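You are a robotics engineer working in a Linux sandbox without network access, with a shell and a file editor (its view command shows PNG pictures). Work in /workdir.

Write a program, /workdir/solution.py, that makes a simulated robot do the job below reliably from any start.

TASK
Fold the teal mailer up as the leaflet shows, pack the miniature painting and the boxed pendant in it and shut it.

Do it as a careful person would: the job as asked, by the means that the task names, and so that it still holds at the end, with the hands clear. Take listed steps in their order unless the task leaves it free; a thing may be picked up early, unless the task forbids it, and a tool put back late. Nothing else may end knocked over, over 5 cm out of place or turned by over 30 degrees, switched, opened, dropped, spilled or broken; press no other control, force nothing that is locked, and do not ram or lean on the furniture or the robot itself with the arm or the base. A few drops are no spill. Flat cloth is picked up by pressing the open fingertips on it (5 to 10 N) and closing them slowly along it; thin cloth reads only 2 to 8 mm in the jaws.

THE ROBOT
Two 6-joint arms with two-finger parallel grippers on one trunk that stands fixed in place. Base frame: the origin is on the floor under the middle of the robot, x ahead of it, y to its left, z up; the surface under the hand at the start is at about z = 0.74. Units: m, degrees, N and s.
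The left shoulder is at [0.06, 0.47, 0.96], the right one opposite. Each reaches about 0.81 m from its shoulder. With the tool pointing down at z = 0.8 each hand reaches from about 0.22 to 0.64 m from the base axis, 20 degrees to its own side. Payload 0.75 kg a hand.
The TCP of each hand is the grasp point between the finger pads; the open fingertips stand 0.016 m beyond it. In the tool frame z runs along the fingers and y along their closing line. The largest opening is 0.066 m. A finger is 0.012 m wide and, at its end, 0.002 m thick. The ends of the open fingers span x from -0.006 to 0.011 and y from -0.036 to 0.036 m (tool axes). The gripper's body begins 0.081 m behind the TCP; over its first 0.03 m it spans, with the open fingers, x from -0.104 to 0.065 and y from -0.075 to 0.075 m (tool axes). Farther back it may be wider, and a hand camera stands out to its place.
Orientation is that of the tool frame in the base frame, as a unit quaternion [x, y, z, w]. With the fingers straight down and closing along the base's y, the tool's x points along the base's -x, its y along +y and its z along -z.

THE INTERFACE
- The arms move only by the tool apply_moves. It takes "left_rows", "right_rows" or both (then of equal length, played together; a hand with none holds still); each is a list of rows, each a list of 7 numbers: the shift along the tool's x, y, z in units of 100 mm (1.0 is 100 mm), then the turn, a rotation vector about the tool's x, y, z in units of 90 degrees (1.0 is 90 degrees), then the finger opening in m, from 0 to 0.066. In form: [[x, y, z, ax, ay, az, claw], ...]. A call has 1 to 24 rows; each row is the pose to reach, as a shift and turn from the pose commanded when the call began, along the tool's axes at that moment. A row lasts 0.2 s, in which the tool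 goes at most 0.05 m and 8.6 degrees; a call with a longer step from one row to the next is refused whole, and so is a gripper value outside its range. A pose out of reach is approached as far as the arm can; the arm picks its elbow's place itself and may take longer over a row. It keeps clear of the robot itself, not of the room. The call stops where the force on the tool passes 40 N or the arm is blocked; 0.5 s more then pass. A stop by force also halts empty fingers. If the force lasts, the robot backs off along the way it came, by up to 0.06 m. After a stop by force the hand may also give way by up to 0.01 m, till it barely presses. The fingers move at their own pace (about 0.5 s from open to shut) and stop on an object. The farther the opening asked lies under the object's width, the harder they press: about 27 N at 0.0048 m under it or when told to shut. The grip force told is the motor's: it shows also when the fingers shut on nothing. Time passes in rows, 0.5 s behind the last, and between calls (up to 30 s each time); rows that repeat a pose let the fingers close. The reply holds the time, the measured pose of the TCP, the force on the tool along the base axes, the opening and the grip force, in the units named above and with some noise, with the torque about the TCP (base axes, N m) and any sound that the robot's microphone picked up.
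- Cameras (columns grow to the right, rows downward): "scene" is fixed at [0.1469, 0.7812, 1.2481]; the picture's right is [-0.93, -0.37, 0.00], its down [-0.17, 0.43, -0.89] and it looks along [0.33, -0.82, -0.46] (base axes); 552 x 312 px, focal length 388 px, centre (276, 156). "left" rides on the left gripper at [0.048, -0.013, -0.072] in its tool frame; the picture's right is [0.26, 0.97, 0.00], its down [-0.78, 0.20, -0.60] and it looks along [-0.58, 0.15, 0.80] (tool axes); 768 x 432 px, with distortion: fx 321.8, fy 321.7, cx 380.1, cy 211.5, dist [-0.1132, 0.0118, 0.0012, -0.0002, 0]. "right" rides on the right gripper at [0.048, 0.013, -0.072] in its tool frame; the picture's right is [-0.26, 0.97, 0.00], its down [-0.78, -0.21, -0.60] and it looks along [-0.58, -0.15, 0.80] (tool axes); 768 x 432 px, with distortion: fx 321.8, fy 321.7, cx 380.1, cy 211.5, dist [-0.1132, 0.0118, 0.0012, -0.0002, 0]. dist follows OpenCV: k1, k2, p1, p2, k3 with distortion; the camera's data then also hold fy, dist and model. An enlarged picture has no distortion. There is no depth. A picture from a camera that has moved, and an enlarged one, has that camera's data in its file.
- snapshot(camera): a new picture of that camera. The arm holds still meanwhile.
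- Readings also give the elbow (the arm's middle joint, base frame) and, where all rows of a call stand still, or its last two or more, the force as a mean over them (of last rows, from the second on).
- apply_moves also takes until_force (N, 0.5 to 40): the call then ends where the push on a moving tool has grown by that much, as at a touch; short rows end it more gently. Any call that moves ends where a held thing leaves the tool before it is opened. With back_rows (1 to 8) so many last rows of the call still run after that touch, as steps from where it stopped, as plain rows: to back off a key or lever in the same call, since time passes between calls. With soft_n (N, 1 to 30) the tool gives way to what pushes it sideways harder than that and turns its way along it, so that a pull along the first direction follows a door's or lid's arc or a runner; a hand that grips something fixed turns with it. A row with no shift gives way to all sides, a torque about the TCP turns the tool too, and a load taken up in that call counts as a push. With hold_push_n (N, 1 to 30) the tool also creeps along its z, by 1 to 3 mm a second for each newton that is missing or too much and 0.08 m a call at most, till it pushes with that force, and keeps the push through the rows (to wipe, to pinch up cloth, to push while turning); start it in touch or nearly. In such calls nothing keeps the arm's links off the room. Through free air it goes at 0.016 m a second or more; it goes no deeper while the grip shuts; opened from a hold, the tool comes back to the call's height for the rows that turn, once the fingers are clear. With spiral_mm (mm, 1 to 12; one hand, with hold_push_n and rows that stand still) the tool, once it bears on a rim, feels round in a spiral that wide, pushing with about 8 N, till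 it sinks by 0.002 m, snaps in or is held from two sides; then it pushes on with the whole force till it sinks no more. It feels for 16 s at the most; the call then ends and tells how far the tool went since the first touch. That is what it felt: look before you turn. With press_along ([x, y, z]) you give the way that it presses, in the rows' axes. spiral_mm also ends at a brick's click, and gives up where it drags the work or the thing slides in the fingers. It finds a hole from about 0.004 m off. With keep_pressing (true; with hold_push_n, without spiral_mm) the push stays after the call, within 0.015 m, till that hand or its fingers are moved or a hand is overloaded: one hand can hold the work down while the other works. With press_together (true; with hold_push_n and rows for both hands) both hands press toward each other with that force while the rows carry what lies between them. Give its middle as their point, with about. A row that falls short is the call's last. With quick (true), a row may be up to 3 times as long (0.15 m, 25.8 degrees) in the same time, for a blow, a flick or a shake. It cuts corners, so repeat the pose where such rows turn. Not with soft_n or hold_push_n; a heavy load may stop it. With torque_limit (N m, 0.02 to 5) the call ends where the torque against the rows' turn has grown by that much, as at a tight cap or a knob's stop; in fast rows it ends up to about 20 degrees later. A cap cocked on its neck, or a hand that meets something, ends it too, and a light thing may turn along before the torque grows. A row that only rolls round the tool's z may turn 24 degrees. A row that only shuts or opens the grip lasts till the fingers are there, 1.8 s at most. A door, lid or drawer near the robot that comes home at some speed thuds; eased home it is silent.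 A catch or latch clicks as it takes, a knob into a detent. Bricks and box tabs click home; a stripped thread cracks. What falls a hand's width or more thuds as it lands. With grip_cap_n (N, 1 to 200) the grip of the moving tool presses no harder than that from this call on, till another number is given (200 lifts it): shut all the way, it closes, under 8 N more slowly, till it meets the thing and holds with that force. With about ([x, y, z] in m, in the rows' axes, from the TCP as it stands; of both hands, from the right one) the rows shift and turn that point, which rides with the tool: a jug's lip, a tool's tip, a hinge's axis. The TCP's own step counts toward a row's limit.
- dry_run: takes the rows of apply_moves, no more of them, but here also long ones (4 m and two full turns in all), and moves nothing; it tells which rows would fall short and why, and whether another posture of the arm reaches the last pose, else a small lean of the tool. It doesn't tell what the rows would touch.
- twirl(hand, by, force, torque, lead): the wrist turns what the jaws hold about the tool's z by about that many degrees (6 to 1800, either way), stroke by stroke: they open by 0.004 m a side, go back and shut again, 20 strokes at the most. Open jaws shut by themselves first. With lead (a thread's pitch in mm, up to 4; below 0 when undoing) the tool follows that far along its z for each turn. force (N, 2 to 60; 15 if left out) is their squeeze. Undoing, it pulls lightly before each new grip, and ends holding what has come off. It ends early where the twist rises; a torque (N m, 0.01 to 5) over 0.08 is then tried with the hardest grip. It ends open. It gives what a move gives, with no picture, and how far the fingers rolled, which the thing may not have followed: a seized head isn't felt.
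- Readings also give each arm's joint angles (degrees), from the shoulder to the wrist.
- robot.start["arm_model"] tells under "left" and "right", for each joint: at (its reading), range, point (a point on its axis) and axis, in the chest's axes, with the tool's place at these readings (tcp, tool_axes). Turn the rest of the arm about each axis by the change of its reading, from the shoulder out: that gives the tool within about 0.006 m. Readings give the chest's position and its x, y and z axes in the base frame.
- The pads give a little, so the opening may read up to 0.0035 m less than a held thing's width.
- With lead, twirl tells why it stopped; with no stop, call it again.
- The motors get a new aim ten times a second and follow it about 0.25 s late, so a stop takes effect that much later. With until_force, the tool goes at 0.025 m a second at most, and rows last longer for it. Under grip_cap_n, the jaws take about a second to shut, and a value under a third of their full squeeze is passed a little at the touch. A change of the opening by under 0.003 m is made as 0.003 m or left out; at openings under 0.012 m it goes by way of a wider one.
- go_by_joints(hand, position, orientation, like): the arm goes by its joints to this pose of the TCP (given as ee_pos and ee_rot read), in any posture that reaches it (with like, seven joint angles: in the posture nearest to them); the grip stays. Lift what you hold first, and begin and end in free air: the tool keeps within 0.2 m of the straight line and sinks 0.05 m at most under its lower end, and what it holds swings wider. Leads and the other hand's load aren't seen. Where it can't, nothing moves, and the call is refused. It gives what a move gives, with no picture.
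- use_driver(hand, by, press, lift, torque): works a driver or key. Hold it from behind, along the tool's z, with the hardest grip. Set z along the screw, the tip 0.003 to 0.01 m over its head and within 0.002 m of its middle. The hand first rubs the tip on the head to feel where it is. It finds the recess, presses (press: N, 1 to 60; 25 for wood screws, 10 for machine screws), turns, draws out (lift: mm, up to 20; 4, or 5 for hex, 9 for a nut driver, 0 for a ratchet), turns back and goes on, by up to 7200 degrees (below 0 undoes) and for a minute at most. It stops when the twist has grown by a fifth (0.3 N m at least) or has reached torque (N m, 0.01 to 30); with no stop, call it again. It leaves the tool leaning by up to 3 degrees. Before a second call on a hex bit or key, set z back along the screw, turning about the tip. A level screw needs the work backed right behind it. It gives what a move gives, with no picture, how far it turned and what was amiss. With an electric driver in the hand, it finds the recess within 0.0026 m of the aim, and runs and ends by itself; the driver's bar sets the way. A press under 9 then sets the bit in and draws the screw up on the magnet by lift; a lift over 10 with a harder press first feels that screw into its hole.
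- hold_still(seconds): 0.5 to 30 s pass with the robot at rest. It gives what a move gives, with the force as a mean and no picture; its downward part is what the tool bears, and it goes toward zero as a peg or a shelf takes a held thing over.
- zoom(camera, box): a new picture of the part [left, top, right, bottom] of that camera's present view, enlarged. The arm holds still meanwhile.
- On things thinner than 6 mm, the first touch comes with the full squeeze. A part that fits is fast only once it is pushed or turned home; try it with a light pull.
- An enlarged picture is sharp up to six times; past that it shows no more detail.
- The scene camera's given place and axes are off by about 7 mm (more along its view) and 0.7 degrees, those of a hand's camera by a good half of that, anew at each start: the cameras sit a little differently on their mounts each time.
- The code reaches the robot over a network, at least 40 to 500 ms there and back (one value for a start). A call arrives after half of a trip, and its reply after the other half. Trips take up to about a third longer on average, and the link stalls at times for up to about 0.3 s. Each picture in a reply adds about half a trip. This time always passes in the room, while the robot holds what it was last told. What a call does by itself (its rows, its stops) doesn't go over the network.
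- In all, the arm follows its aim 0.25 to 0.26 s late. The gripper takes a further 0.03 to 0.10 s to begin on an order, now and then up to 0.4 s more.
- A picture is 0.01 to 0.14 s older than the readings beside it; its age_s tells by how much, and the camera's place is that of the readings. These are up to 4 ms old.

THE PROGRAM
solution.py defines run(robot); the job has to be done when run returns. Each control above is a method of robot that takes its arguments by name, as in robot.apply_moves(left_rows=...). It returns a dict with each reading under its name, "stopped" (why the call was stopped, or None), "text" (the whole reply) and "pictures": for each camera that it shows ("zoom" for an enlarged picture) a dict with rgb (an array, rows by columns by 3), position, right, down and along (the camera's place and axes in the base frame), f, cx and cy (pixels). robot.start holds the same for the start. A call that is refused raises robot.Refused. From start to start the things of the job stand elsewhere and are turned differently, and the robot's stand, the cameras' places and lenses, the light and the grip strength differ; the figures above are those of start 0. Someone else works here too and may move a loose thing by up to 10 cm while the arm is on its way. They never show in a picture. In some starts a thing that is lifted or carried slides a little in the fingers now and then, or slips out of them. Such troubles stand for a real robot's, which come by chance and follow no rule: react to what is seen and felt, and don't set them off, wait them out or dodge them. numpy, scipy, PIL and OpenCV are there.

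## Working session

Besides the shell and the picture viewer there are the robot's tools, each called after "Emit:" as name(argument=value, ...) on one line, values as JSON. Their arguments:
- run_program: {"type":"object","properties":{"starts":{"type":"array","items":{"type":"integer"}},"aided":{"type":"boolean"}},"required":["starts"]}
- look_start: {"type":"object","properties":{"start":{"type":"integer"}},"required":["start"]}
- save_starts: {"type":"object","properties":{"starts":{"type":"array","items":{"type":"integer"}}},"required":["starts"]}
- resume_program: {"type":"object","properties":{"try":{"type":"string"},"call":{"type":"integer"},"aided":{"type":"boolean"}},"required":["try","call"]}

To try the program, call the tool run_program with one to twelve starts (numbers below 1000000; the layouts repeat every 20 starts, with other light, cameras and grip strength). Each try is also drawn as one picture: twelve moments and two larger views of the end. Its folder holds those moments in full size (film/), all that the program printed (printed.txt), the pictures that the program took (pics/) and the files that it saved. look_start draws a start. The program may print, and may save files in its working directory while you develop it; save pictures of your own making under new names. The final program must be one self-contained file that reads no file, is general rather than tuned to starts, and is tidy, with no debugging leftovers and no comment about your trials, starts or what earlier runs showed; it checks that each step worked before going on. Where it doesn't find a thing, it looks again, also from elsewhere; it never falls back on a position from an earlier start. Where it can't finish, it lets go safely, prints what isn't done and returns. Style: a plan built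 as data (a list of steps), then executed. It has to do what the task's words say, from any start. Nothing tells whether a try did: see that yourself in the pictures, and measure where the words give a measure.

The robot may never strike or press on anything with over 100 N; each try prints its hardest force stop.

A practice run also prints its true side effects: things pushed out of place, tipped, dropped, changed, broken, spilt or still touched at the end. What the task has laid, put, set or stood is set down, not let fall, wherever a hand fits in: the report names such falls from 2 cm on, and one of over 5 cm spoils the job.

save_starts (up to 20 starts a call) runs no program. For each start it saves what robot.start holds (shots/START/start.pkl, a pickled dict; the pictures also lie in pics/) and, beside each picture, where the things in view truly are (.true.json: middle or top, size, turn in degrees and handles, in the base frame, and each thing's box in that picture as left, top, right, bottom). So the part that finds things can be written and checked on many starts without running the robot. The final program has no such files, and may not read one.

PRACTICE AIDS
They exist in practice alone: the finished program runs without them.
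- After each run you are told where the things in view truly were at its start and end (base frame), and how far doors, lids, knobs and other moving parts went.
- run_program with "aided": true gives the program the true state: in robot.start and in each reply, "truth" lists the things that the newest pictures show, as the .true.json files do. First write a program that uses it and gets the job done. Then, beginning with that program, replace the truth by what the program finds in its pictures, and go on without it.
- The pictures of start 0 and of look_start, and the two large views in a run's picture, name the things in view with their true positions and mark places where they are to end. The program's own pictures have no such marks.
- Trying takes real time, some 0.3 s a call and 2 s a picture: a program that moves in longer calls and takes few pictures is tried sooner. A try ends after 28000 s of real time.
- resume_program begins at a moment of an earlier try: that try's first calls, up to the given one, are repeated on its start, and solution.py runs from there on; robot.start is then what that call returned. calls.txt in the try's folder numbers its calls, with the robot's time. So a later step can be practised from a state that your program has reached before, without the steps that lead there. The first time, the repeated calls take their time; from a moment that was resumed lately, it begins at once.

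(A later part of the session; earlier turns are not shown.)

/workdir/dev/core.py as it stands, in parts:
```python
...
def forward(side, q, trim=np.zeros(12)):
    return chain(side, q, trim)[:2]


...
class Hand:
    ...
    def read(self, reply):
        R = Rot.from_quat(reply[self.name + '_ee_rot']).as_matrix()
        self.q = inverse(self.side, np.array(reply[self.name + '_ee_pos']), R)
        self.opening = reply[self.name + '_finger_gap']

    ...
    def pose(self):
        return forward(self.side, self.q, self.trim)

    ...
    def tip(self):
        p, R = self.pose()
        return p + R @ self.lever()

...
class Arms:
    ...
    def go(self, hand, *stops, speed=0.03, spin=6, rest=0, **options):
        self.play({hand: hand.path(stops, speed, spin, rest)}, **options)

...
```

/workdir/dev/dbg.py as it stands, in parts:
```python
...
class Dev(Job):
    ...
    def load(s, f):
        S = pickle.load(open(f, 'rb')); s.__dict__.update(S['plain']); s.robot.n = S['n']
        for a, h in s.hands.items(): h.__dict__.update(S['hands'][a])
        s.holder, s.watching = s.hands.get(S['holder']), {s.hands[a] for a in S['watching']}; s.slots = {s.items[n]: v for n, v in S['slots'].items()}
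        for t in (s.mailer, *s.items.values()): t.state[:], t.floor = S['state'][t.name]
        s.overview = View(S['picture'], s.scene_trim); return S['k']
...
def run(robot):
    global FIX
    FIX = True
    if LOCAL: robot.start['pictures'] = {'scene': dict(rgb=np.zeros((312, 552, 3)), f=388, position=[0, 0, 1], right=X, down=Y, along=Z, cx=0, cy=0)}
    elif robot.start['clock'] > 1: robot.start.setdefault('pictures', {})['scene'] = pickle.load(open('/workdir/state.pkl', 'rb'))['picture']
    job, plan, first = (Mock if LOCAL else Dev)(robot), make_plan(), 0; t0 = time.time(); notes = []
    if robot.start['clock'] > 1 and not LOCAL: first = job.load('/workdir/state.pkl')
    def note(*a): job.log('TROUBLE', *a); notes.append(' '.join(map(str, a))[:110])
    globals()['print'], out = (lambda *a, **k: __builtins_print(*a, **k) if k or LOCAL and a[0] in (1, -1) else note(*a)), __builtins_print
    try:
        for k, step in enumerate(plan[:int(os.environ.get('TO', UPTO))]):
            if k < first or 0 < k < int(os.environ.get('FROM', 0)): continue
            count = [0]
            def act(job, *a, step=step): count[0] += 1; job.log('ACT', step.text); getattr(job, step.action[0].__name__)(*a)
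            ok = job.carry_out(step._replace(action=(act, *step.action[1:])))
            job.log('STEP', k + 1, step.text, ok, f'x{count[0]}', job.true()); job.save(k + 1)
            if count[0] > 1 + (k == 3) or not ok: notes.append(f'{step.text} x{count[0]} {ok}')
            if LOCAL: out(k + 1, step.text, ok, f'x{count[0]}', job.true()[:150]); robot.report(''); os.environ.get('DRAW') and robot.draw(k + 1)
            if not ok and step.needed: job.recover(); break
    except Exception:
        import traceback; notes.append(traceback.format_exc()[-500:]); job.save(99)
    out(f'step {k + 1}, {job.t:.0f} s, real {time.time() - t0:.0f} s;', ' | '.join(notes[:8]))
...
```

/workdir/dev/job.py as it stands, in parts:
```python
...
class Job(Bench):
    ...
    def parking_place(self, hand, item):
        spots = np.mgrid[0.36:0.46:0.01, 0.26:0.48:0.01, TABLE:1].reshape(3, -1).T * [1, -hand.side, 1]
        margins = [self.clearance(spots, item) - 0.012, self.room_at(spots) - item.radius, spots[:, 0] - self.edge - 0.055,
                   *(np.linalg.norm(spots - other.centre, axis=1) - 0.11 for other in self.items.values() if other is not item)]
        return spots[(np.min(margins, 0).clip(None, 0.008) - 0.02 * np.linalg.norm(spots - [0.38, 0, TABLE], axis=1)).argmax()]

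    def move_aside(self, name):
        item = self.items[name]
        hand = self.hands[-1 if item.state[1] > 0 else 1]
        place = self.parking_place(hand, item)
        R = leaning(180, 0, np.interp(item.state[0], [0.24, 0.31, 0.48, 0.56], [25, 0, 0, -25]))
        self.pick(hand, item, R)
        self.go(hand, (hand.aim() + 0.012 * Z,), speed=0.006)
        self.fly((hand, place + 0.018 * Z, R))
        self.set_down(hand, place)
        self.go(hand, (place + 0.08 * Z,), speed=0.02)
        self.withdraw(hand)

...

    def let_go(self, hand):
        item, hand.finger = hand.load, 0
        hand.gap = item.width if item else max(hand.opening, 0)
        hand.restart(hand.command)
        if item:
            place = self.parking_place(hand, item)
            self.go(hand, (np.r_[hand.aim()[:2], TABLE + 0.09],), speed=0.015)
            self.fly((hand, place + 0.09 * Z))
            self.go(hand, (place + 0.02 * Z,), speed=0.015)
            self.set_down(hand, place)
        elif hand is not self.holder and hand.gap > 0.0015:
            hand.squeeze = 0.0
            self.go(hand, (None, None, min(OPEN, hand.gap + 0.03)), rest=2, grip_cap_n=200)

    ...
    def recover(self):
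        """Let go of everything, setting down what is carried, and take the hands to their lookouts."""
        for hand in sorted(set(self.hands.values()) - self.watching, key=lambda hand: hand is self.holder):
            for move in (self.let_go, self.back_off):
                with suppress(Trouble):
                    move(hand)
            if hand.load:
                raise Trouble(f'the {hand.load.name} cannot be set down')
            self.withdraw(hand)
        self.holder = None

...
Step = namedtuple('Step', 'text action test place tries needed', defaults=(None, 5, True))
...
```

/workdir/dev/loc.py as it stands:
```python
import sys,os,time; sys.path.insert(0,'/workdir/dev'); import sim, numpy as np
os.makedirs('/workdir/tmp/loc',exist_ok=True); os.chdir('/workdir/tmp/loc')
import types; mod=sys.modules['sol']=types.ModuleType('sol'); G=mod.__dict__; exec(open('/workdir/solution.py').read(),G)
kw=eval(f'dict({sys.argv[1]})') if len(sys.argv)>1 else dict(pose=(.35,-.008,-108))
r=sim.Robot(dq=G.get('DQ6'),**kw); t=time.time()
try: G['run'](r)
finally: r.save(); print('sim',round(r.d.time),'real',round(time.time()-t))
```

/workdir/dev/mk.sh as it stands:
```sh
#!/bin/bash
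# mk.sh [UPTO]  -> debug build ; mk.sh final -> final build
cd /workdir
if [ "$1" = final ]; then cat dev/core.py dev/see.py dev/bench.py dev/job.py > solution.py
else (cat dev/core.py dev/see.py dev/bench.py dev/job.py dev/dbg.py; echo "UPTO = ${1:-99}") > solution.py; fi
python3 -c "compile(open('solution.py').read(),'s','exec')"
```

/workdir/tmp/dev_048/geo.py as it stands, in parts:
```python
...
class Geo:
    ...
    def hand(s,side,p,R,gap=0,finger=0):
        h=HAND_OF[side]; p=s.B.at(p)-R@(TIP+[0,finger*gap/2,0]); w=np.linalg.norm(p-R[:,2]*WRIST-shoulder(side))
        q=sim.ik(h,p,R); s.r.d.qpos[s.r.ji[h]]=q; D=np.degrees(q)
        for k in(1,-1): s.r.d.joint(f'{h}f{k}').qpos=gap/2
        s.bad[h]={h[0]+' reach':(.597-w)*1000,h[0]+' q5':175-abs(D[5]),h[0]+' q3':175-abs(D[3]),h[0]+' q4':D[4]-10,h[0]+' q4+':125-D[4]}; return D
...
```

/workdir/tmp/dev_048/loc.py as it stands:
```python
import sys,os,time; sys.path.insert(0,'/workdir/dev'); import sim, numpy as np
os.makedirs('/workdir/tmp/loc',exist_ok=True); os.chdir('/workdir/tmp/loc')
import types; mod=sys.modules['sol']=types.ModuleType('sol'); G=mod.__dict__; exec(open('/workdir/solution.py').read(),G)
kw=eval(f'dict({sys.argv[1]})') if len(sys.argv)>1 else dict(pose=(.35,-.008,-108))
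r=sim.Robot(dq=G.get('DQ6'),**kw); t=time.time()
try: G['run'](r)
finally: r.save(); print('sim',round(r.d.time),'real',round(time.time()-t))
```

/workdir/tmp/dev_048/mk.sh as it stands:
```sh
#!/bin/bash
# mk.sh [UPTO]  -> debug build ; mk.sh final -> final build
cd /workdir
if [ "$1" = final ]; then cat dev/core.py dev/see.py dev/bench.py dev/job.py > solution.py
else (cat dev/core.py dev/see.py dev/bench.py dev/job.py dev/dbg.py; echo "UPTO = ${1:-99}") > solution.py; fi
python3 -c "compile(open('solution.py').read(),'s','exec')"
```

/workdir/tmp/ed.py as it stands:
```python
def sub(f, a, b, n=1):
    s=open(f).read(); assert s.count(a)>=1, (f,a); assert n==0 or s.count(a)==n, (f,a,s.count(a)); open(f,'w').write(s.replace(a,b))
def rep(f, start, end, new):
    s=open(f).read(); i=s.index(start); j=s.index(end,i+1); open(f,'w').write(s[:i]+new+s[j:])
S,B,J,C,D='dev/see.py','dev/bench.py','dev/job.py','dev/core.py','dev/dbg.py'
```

```bash
cd /workdir; awk '/ACT fold the right lid wing/{c++} c>=1 && c<=2' tmp/loc/log.txt | cut -c1-200 | head -50; grep TROUBLE tmp/loc/log.txt | cut -c1-200; grep -n "def wing" -A32 dev/s4_ok046.py | cut -c1-230
```

```text
 160   325 ACT fold the right lid wing
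 162   332   mv  l [130. -40. 150.] e[-0.7 -0.5  1.7] g50 [362 -2 -89] 
 163   333   mv  l [  9. -24.  90.] e[ 0.2 -0.1 -2. ] g50 [362 -2 -89] 
 164   334   mv  l [ 9. -3. 12.] e[ 1.3  1.3 -1. ] g50 [362 -2 -89] 
 165   335   mv  l [ 9. -0.  3.] e[-1.  -0.2  1.8] g50 [362 -2 -89] 
 166   336   mv  l [ 9. -0.  3.] e[-1.  -0.2  1.7] g50 f[  0.   0. -22.] [362 -2 -89] 
 168   343   mv  r [169.  78. 125.] e[-0.   0.3  0.3] g66 [362 -2 -89] 
 169   343   mv  r [119.  78. 112.] e[-2.  -1.7 -0.2] g66 [362 -2 -89] 
 170   344   mv  r [121.  69. 112.] e[-3.5 -5.9  1.3] g19 f[-0. -3.  0.] [362 -2 -89] bw=86
 171   345   mv  r [120.  49. 112.] e[-2.3 -4.2  0.9] g39 f[-1. -3.  0.] [362 -2 -89] bw=92 l=3 rlw=6
 172   346   mv  r [114.  36. 112.] e[0.7 0.6 1.9] g52 f[-2. -2.  0.] [362 -2 -89] l=7 rlw=13
 173   347   mv  r [104.  27. 112.] e[4.8 7.  3.1] g61 f[-2. -2.  0.] [362 -2 -89] l=10 rlw=15
 174   348   mv  r [ 90.  21. 112.] e[ 6.7 12.8  5.9] g66 f[-3. -1.  0.] [362 -2 -89] l=13
 175   349   mv  r [ 75.  20. 112.] e[ 8.1 16.1  5. ] g65 f[-3. -0.  0.] [362 -2 -89] l=14
 176   349   mv  r [ 60.  25. 112.] e[ 9.1 16.5  4.2] g46 f[-3.  0.  0.] [362 -2 -89] 
 177   350   mv  r [ 47.  33. 112.] e[ 7.8 13.6  3.3] g34 f[-2.  0.  0.] [362 -2 -89] l=11
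 178   351   mv  r [ 24.  42. 112.] e[ 9.7 13.3  1. ] g23 [362 -2 -89] l=8
 179   354   mv  r [ 26.  58. 112.] e[6.5 8.2 1.1] g7 [362 -2 -89] l=4 rlw=6
 180   356   mv  r [ 28.  24. 112.] e[10.9 19.7  7.4] g66 [360 -3 -91] l=16 rlw=13 rwt=86
 181   357   mv  r [ 58.   7. 112.] e[ 9.4 22.  10.5] g65 [357 -6 -93] 
 182   358   mv  r [140.   7. 125.] e[2.4 2.7 1.6] g66 [357 -6 -93] bw=83 rwt=82
 184   364   mv  r [198. -45. 170.] e[ 1.   0.6 -0.2] g66 [357 -6 -93] 
 184   364 ACT fold the right lid wing
 186   370   mv  r [169.  78. 125.] e[0.4 0.7 0.9] g66 [357 -6 -93] 
 187   371   mv  r [119.  78. 112.] e[-1.5 -1.4 -0. ] g66 [357 -6 -93] 
 188   372   mv  r [121.  69. 112.] e[-3.3 -6.4  0.4] g19 f[ 0. -3.  0.] [357 -6 -93] bw=86
 189   373   mv  r [120.  50. 112.] e[-2.4 -4.9  0.2] g39 f[-1. -3.  0.] [357 -6 -93] bw=92 l=4 rlw=6
 190   374   mv  r [114.  37. 112.] e[-0.1 -0.1  1.3] g52 f[-2. -2.  0.] [357 -6 -93] l=8 rlw=13
 191   374   mv  r [104.  28. 112.] e[4.5 6.3 1.7] g61 f[-2. -2.  0.] [357 -6 -93] l=11 rlw=15
 192   375   mv  r [ 90.  21. 112.] e[ 6.1 12.9  3.7] g66 f[-3. -1.  0.] [357 -6 -93] l=13
 193   376   mv  r [ 75.  20. 112.] e[ 6.  15.8  4.8] g65 f[-3. -0.  0.] [357 -6 -93] l=15
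 194   377   mv  r [ 60.  25. 112.] e[ 7.6 16.4  3.9] g46 f[-3. -0.  0.] [357 -6 -93] l=14
 195   378   mv  r [ 47.  34. 112.] e[ 6.6 13.5  3. ] g34 f[-2. -0.  0.] [357 -6 -93] l=11
 196   379   mv  r [ 24.  43. 112.] e[ 8.4 13.2  0.7] g23 [357 -6 -93] l=9
 197   381   mv  r [ 26.  58. 112.] e[5.9 8.9 1.4] g7 [357 -6 -93] l=6 rlw=8
 198   383   mv  r [ 28.  24. 112.] e[ 9.5 19.9  6.1] g66 [354 -6 -95] l=15 rlw=13 rwt=86
 199   385   mv  r [ 58.   7. 112.] e[ 8.8 24.   9.6] g65 [353 -8 -96] 
 200   386   mv  r [140.   7. 125.] e[1.7 2.2 0.9] g66 [352 -8 -96] bw=82 rwt=82
 202   396   mv  r [196. -26. 170.] e[ 0.9  0.6 -0.5] g66 [353 -8 -96] 
72:    def wing_stop(self, a, h, over=15):
73-        B = self.box; hinge, axis = np.array([0, 51.6, 1.5]), [1, 0, 0]
74-        p = rim(hinge, axis, [97, 196.8, 0], a) - [0, 0, over] if a < 90 else rim(hinge, axis, [97, 196.8 - over, 0], a)
75-        return B.at(p), B.tool(np.interp(a, [10, 70], [70, 90]), np.interp(a, [0, 25, 50, 90], [6, 10, 10, 0]), -np.interp(a, [20, 90], [12, 25]), 1), OPEN, B.along(heading(np.interp(a, [20, 70], [248, 262]))) * h
76-    def back1(self):
77-        B = self.box; L, R = self.hands[-1], self.hands[1]; hinge, axis = np.array([0, 51.6, 1.5]), [1, 0, 0]
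78-        self.unpress(); self.see()
79-        self.fly((R, B.at(160, 0, 150)))
80-        self.press(L, -2, -4, B.lean(220, 4, 124), high=80); self.rep(L, 'hold'); self.chk('hold'); self.see()
81-        way = heading(248); self.fly((R, B.at(150, 170, 90), B.tool(70, 6, -12, 1), OPEN))
82-        self.catch(R, (95, 197.5), 70, B.tool(70, 6, -12, 1), 9 * way); self.rep(R, 'caught'); self.chk('catch', 1)
83-        for a in (8, 16, 22, 28):
84-            self.braced(R, (B.at(rim(hinge, axis, [95, 197.5, -1], a)), None, None, B.along(way) * 9), speed=0.006); self.rep(R, a)
85-        self.dwell(2); self.rep(R, 'dwell')
86-        self.braced(R, (B.at(rim(hinge, axis, [95, 197.5, -1], 14)), None, None, B.along(way) * 4), (B.at(100, 206, 25),), speed=0.008); self.rep(R, 'off'); self.chk('pass 1')
87-    def back2(self):
88-        B = self.box; L, R = self.hands[-1], self.hands[1]
89-        self.see(); a0 = B.angle['back wall'] + .6 * B.angle['lid']; over = min(15, 147 * sin(a0))
90-        self.catch(R, (97, 196.8), 70, B.tool(70, 6, -12, 1), 4 * heading(248), over=False); self.rep(R, 'caught')
91-        for a in np.r_[15, 25:80:10]: self.braced(R, self.wing_stop(a, np.interp(a, [15, 30, 45, 75], [5, 5, 3, 1.5]), np.interp(a, [45, 65], [over, 15])), speed=0.008); self.rep(R, round(a))
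92-        self.chk('up', 1)
93-        self.braced(R, *[self.wing_stop(a, 0) for a in (60, 45, 33)], speed=0.015); self.rep(R, 'off')
94-    def back3(self):
95-        B = self.box; L, R = self.hands[-1], self.hands[1]
96-        self.unpress(0.09); self.see()
97-        self.fly((L, B.at(-122, -12, 100), B.lean(168, 39, 43)))
98-        self.press(L, -122, -12, B.lean(168, 39, 43), high=50); self.rep(L, 'hold'); self.chk('hold'); self.see()
99-        for a in list(range(45, 140, 14)) + [138, 144, 150]: self.braced(R, self.wing_stop(a, np.interp(a, [45, 60, 120, 145], [1, 1.3, 1, .5])), speed=0.012); self.rep(R, round(a))
100-        self.dwell(6); self.chk('top', 1)
101-        self.braced(R, *[self.wing_stop(a, 0) for a in (130, 115, 100, 88, 78)], speed=0.015); self.go(R, (R.aim() + B.along(.05, 0, .04),)); self.chk('back')
102-    def ear(self, side, front):
103-        B = self.box; B.m = side; H = self.hands[side]; H.finger = 0; self.see(); sg = -1 if front else 1
104-        name = f"{HAND_OF[side]} {'front' if front else 'back'} ear"; phi = B.angle['front wall' if front else 'back wall']
--
192:    def wing(self, side):
193-        B = self.box; B.m = side; H = self.hands[side]; G = self.hands[-side]; N = ['lid']; self.see()
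194-        self.fly((H, B.at(230, 0, 170)))
195-        R = B.tool(0, 0, -17, 1); G.finger = 0
196-        self.fly((G, B.at(-130, -40, 150), R, 0.05)); self.fly((G, B.at(-9, -24, 90))); self.fly((G, B.at(-9, -3, 12)))
197-        self.go(G, (B.at(-9, 0, 3),), speed=0.005); self.go(G, (None, None, None, [0, 0, -24]), rest=1); self.holder = G; self.rep(G, 'hold', N); self.chk('hold'); self.see()
198-        yl = 51.6 + 58.8 * cos(B.angle['back wall']) + 52 * cos(B.angle['back wall'] + B.angle['lid'])
199-        R = B.tool(90, 0, -72, 1); H.finger = -int(np.sign(R[:, 1] @ B.along(0, 1, 0)))
200-        def stop(a, f=3., r=44):
201-            out = np.array([sin(a), cos(a), 0]); flex = np.interp(a, [0, 15, 90, 120], [0, -7, 0, 2]) * f / 3
202-            p = np.array([77.2 + r * cos(a), yl + flex - r * sin(a) + np.interp(a, [0, 20, 60, 90], [4, 2, 2, 0]), 112]) + 1.5 * out
203-            return B.at(p), R, min(OPEN, (yl + np.interp(a, [90, 120], [25, 4]) - p[1]) / 1000), -B.along(out * [1, a < 90, 1]) * f
204-        self.fly((H, B.at(170, yl + 14, 125), R, OPEN)); self.fly((H, B.at(119, yl + 14, 112))); self.chk('at')
205-        for a in (0, 15, 35, 55, 75, 95, 115, 135): self.braced(H, stop(a), speed=0.008); self.rep(H, a, N)
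206-        self.chk('135', 1)
207-        gap = 3 + 52 * sin(23)
208-        self.go(H, (B.at(24, yl + 2 - gap, 112), None, gap / 1000), speed=0.008); self.rep(H, 'pinched', N)
209-        self.go(H, (B.at(26, yl - 6, 112), None, 0.007), speed=0.005, rest=6); self.rep(H, 'pinched', N); self.chk('pinched', 1)
210-        self.go(H, (B.at(26, yl - 26, 112), None, .04), (B.at(28, yl - 40, 112), None, OPEN), speed=0.006); self.go(H, (B.at(58, yl - 57, 112),), speed=0.006); self.rep(H, 'free', N)
211-        self.go(H, (B.at(130, yl - 57, 125),)); self.rep(H, 'off', N); self.chk('off')
212-        self.go(G, (None,), (B.at(-9, -24, 90),), (B.at(-60, -50, 150),)); self.holder = None; self.chk('out')
213-    def pack(self, side, name, x):
214-        B = self.box; B.m = 1; H = self.hands[side]; H.finger = 0; self.see(); t = self.truth[name]
215-        self.fly((self.hands[-side], B.at(-230 * side, -10, 170)))
216-        R = B.tool(0, 0, -19, 1); c = np.array([*t['centre'][:2], TABLE + .006])
217-        options = [yawed(t['yaw'] - B.yaw + k) @ R for k in (0, 180)]
218-        P = min(options, key=lambda P: abs(inverse(side, c - P @ TIP, P)[5] - inverse(side, B.at(x, 0, 30), R)[5]))
219-        self.fly((H, c + [0, 0, .1], P, OPEN)); self.fly((H, c + [0, 0, .03])); self.go(H, (c,), speed=0.008)
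220-        H.squeeze = 0.008; self.go(H, (None, None, 0.051), rest=2); self.rep(H, 'grip', ['x']); self.chk('grip')
221-        self.go(H, (c + [0, 0, .09],), speed=0.02); self.fly((H, B.at(x * 2 + 60 * side, -70, 110), R)); self.fly((H, B.at(x, -30, 95))); self.fly((H, B.at(x, -4, 78))); self.chk('over')
222-        self.go(H, (B.at(x, -3, 50),), (B.at(x, 3, 20),), speed=0.015); self.go(H, (B.at(x, 3, 9),), speed=0.004, rest=1); self.rep(H, 'down', ['x']); self.chk('down', 1)
223-        H.squeeze = 0; self.go(H, (None, None, 0.058), rest=2)
224-        self.go(H, (B.at(x, 0, 35),), (B.at(x, -25, 95),), (B.at(x + 60 * side, -50, 140),), speed=0.02); self.chk('out'); t = self.truth[name]; print(B.local(np.array(t['centre'])), t['yaw'] - B.yaw)
```

```bash
cd /workdir; python3 - <<'E'
exec(open('tmp/ed.py').read())
rep(J,"    def let_go(self, hand):","            place = self.parking_place(hand, item)\n            self.go(hand, (np.r_",'''    def relax(self, hand):
        """Bring the command back to where the hand has got to."""
        hand.finger, hand.gap = 0, hand.load.width if hand.load else max(hand.opening, 0)
        hand.goal, hand.push = forward(hand.side, hand.command, hand.trim), np.zeros(3)
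        self.go(hand, (hand.tip(), hand.pose()[1]), speed=0.015, spin=4)

    def let_go(self, hand):
        item = hand.load
        if item:
''')
sub(J,"for move in (self.let_go, self.back_off):","for move in (self.relax, self.let_go, self.back_off):")
E
dev/mk.sh; (FROM=24 TO=32 timeout 560 python3 dev/loc.py "pose=(.36,.0,-90),angles={'front wall':88,'back wall':88,'left front ear':89,'left back ear':89,'right front ear':89,'right back ear':89,'left outer wall':90,'right outer wall':90,'left wall top':90,'right wall top':90,'left inner wall':89,'right inner wall':89}" 2>&1 | cut -c1-250 | tail -30)
```

```text
1 {'flat': array([355.,   0., -90.]), 'home': array([355.,   0., -90.])}
1 find the things True x1 [360 -0 -90] bw=88 fw=88 lbe=90 lfe=90 liw=89 low=90 lwt=90 rbe=90 rfe=90 riw=89 row=90 rwt=90
     touch [] near [] 
25 fold the right lid wing True x2 [353 -5 -96] bw=88 fw=87 lbe=90 lfe=90 liw=89 low=90 lwt=90 rbe=90 rfe=90 riw=89 rlw=104 row=90 rwt=90
     touch ['l:base', 'r:right lid wing', 'r:lid', 'l:front wall', 'r:left rail'] near ['left cam|lid -0', 'left rail|right finger-1 -0', 'right rail|right lid wing 1', 'left rail|right lid wing 2', 'left finger1|right finger-1 4'] 
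26 fold the left lid wing True x1 [353 -4 -96] bw=88 fw=88 lbe=90 lfe=90 liw=89 llw=104 low=90 lwt=90 rbe=90 rfe=90 riw=89 rlw=105 row=90 rwt=90
     touch ['l:base', 'l:front wall', 'r:base', 'l:left lid wing', 'l:lid'] near ['right rail|right lid wing -0', 'left cam|tuck flap 5', 'right cam|lid 5', 'left finger1|right rail 6', 'right rail|left lid wing 6'] 
27 pack the miniature painting True x1 [354 -4 -96] bw=88 fw=88 lbe=90 lfe=90 liw=89 llw=104 low=90 lwt=90 rbe=90 rfe=90 riw=89 rlw=105 row=90 rwt=90
     touch ['r:base', 'l:miniature painting'] near ['left cam|left lid wing 1', 'right rail|left lid wing 14', 'right rail|right lid wing 14', 'right cam|lid 17', 'left rail|left lid wing 18'] {'l -q4': -11.63}
28 pack the boxed pendant True x1 [354 -4 -95] bw=88 fw=88 lbe=90 lfe=90 liw=89 llw=104 low=90 lwt=90 l=3 rbe=90 rfe=90 riw=89 rlw=105 row=90 rwt=90
     touch ['r:boxed pendant', 'r:front wall'] near ['right cam|right lid wing -0', 'right motor|right lid wing 16', 'right rail|right lid wing 17', 'right cam|lid 19'] {'r -q4': -11.63}
29 bend the tuck flap False x5 [623 -9 -88] bw=92 fw=88 lbe=90 lfe=90 liw=89 llw=104 low=89 lwt=88 l=7 rbe=90 rfe=90 riw=89 rlw=104 row=89 rwt=87
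     touch ['r:tuck flap', 'r:lid'] near ['right cam|tuck flap 12', 'right motor|stand 15', 'right forearm|stand 16'] {'r reach': 0.6, 'r q5': 175.63, 'r q3': 173.98}
step 29, 244 s, real 23 s; fold the right lid wing x2 True | bend the tuck flap: the right hand cannot reach [ 0.6 -0.2  1. ] | bend the tuck flap: the right hand cannot reach [ 0.6 -0.2  1. ] | bend the tuck flap: the right hand cannot reach [ 0.6 -
sim 244 real 23
```

```bash
cd /workdir; sed -i 's/    FIX = True/    FIX = False/' dev/dbg.py; dev/mk.sh
```

```text
(no output)
```

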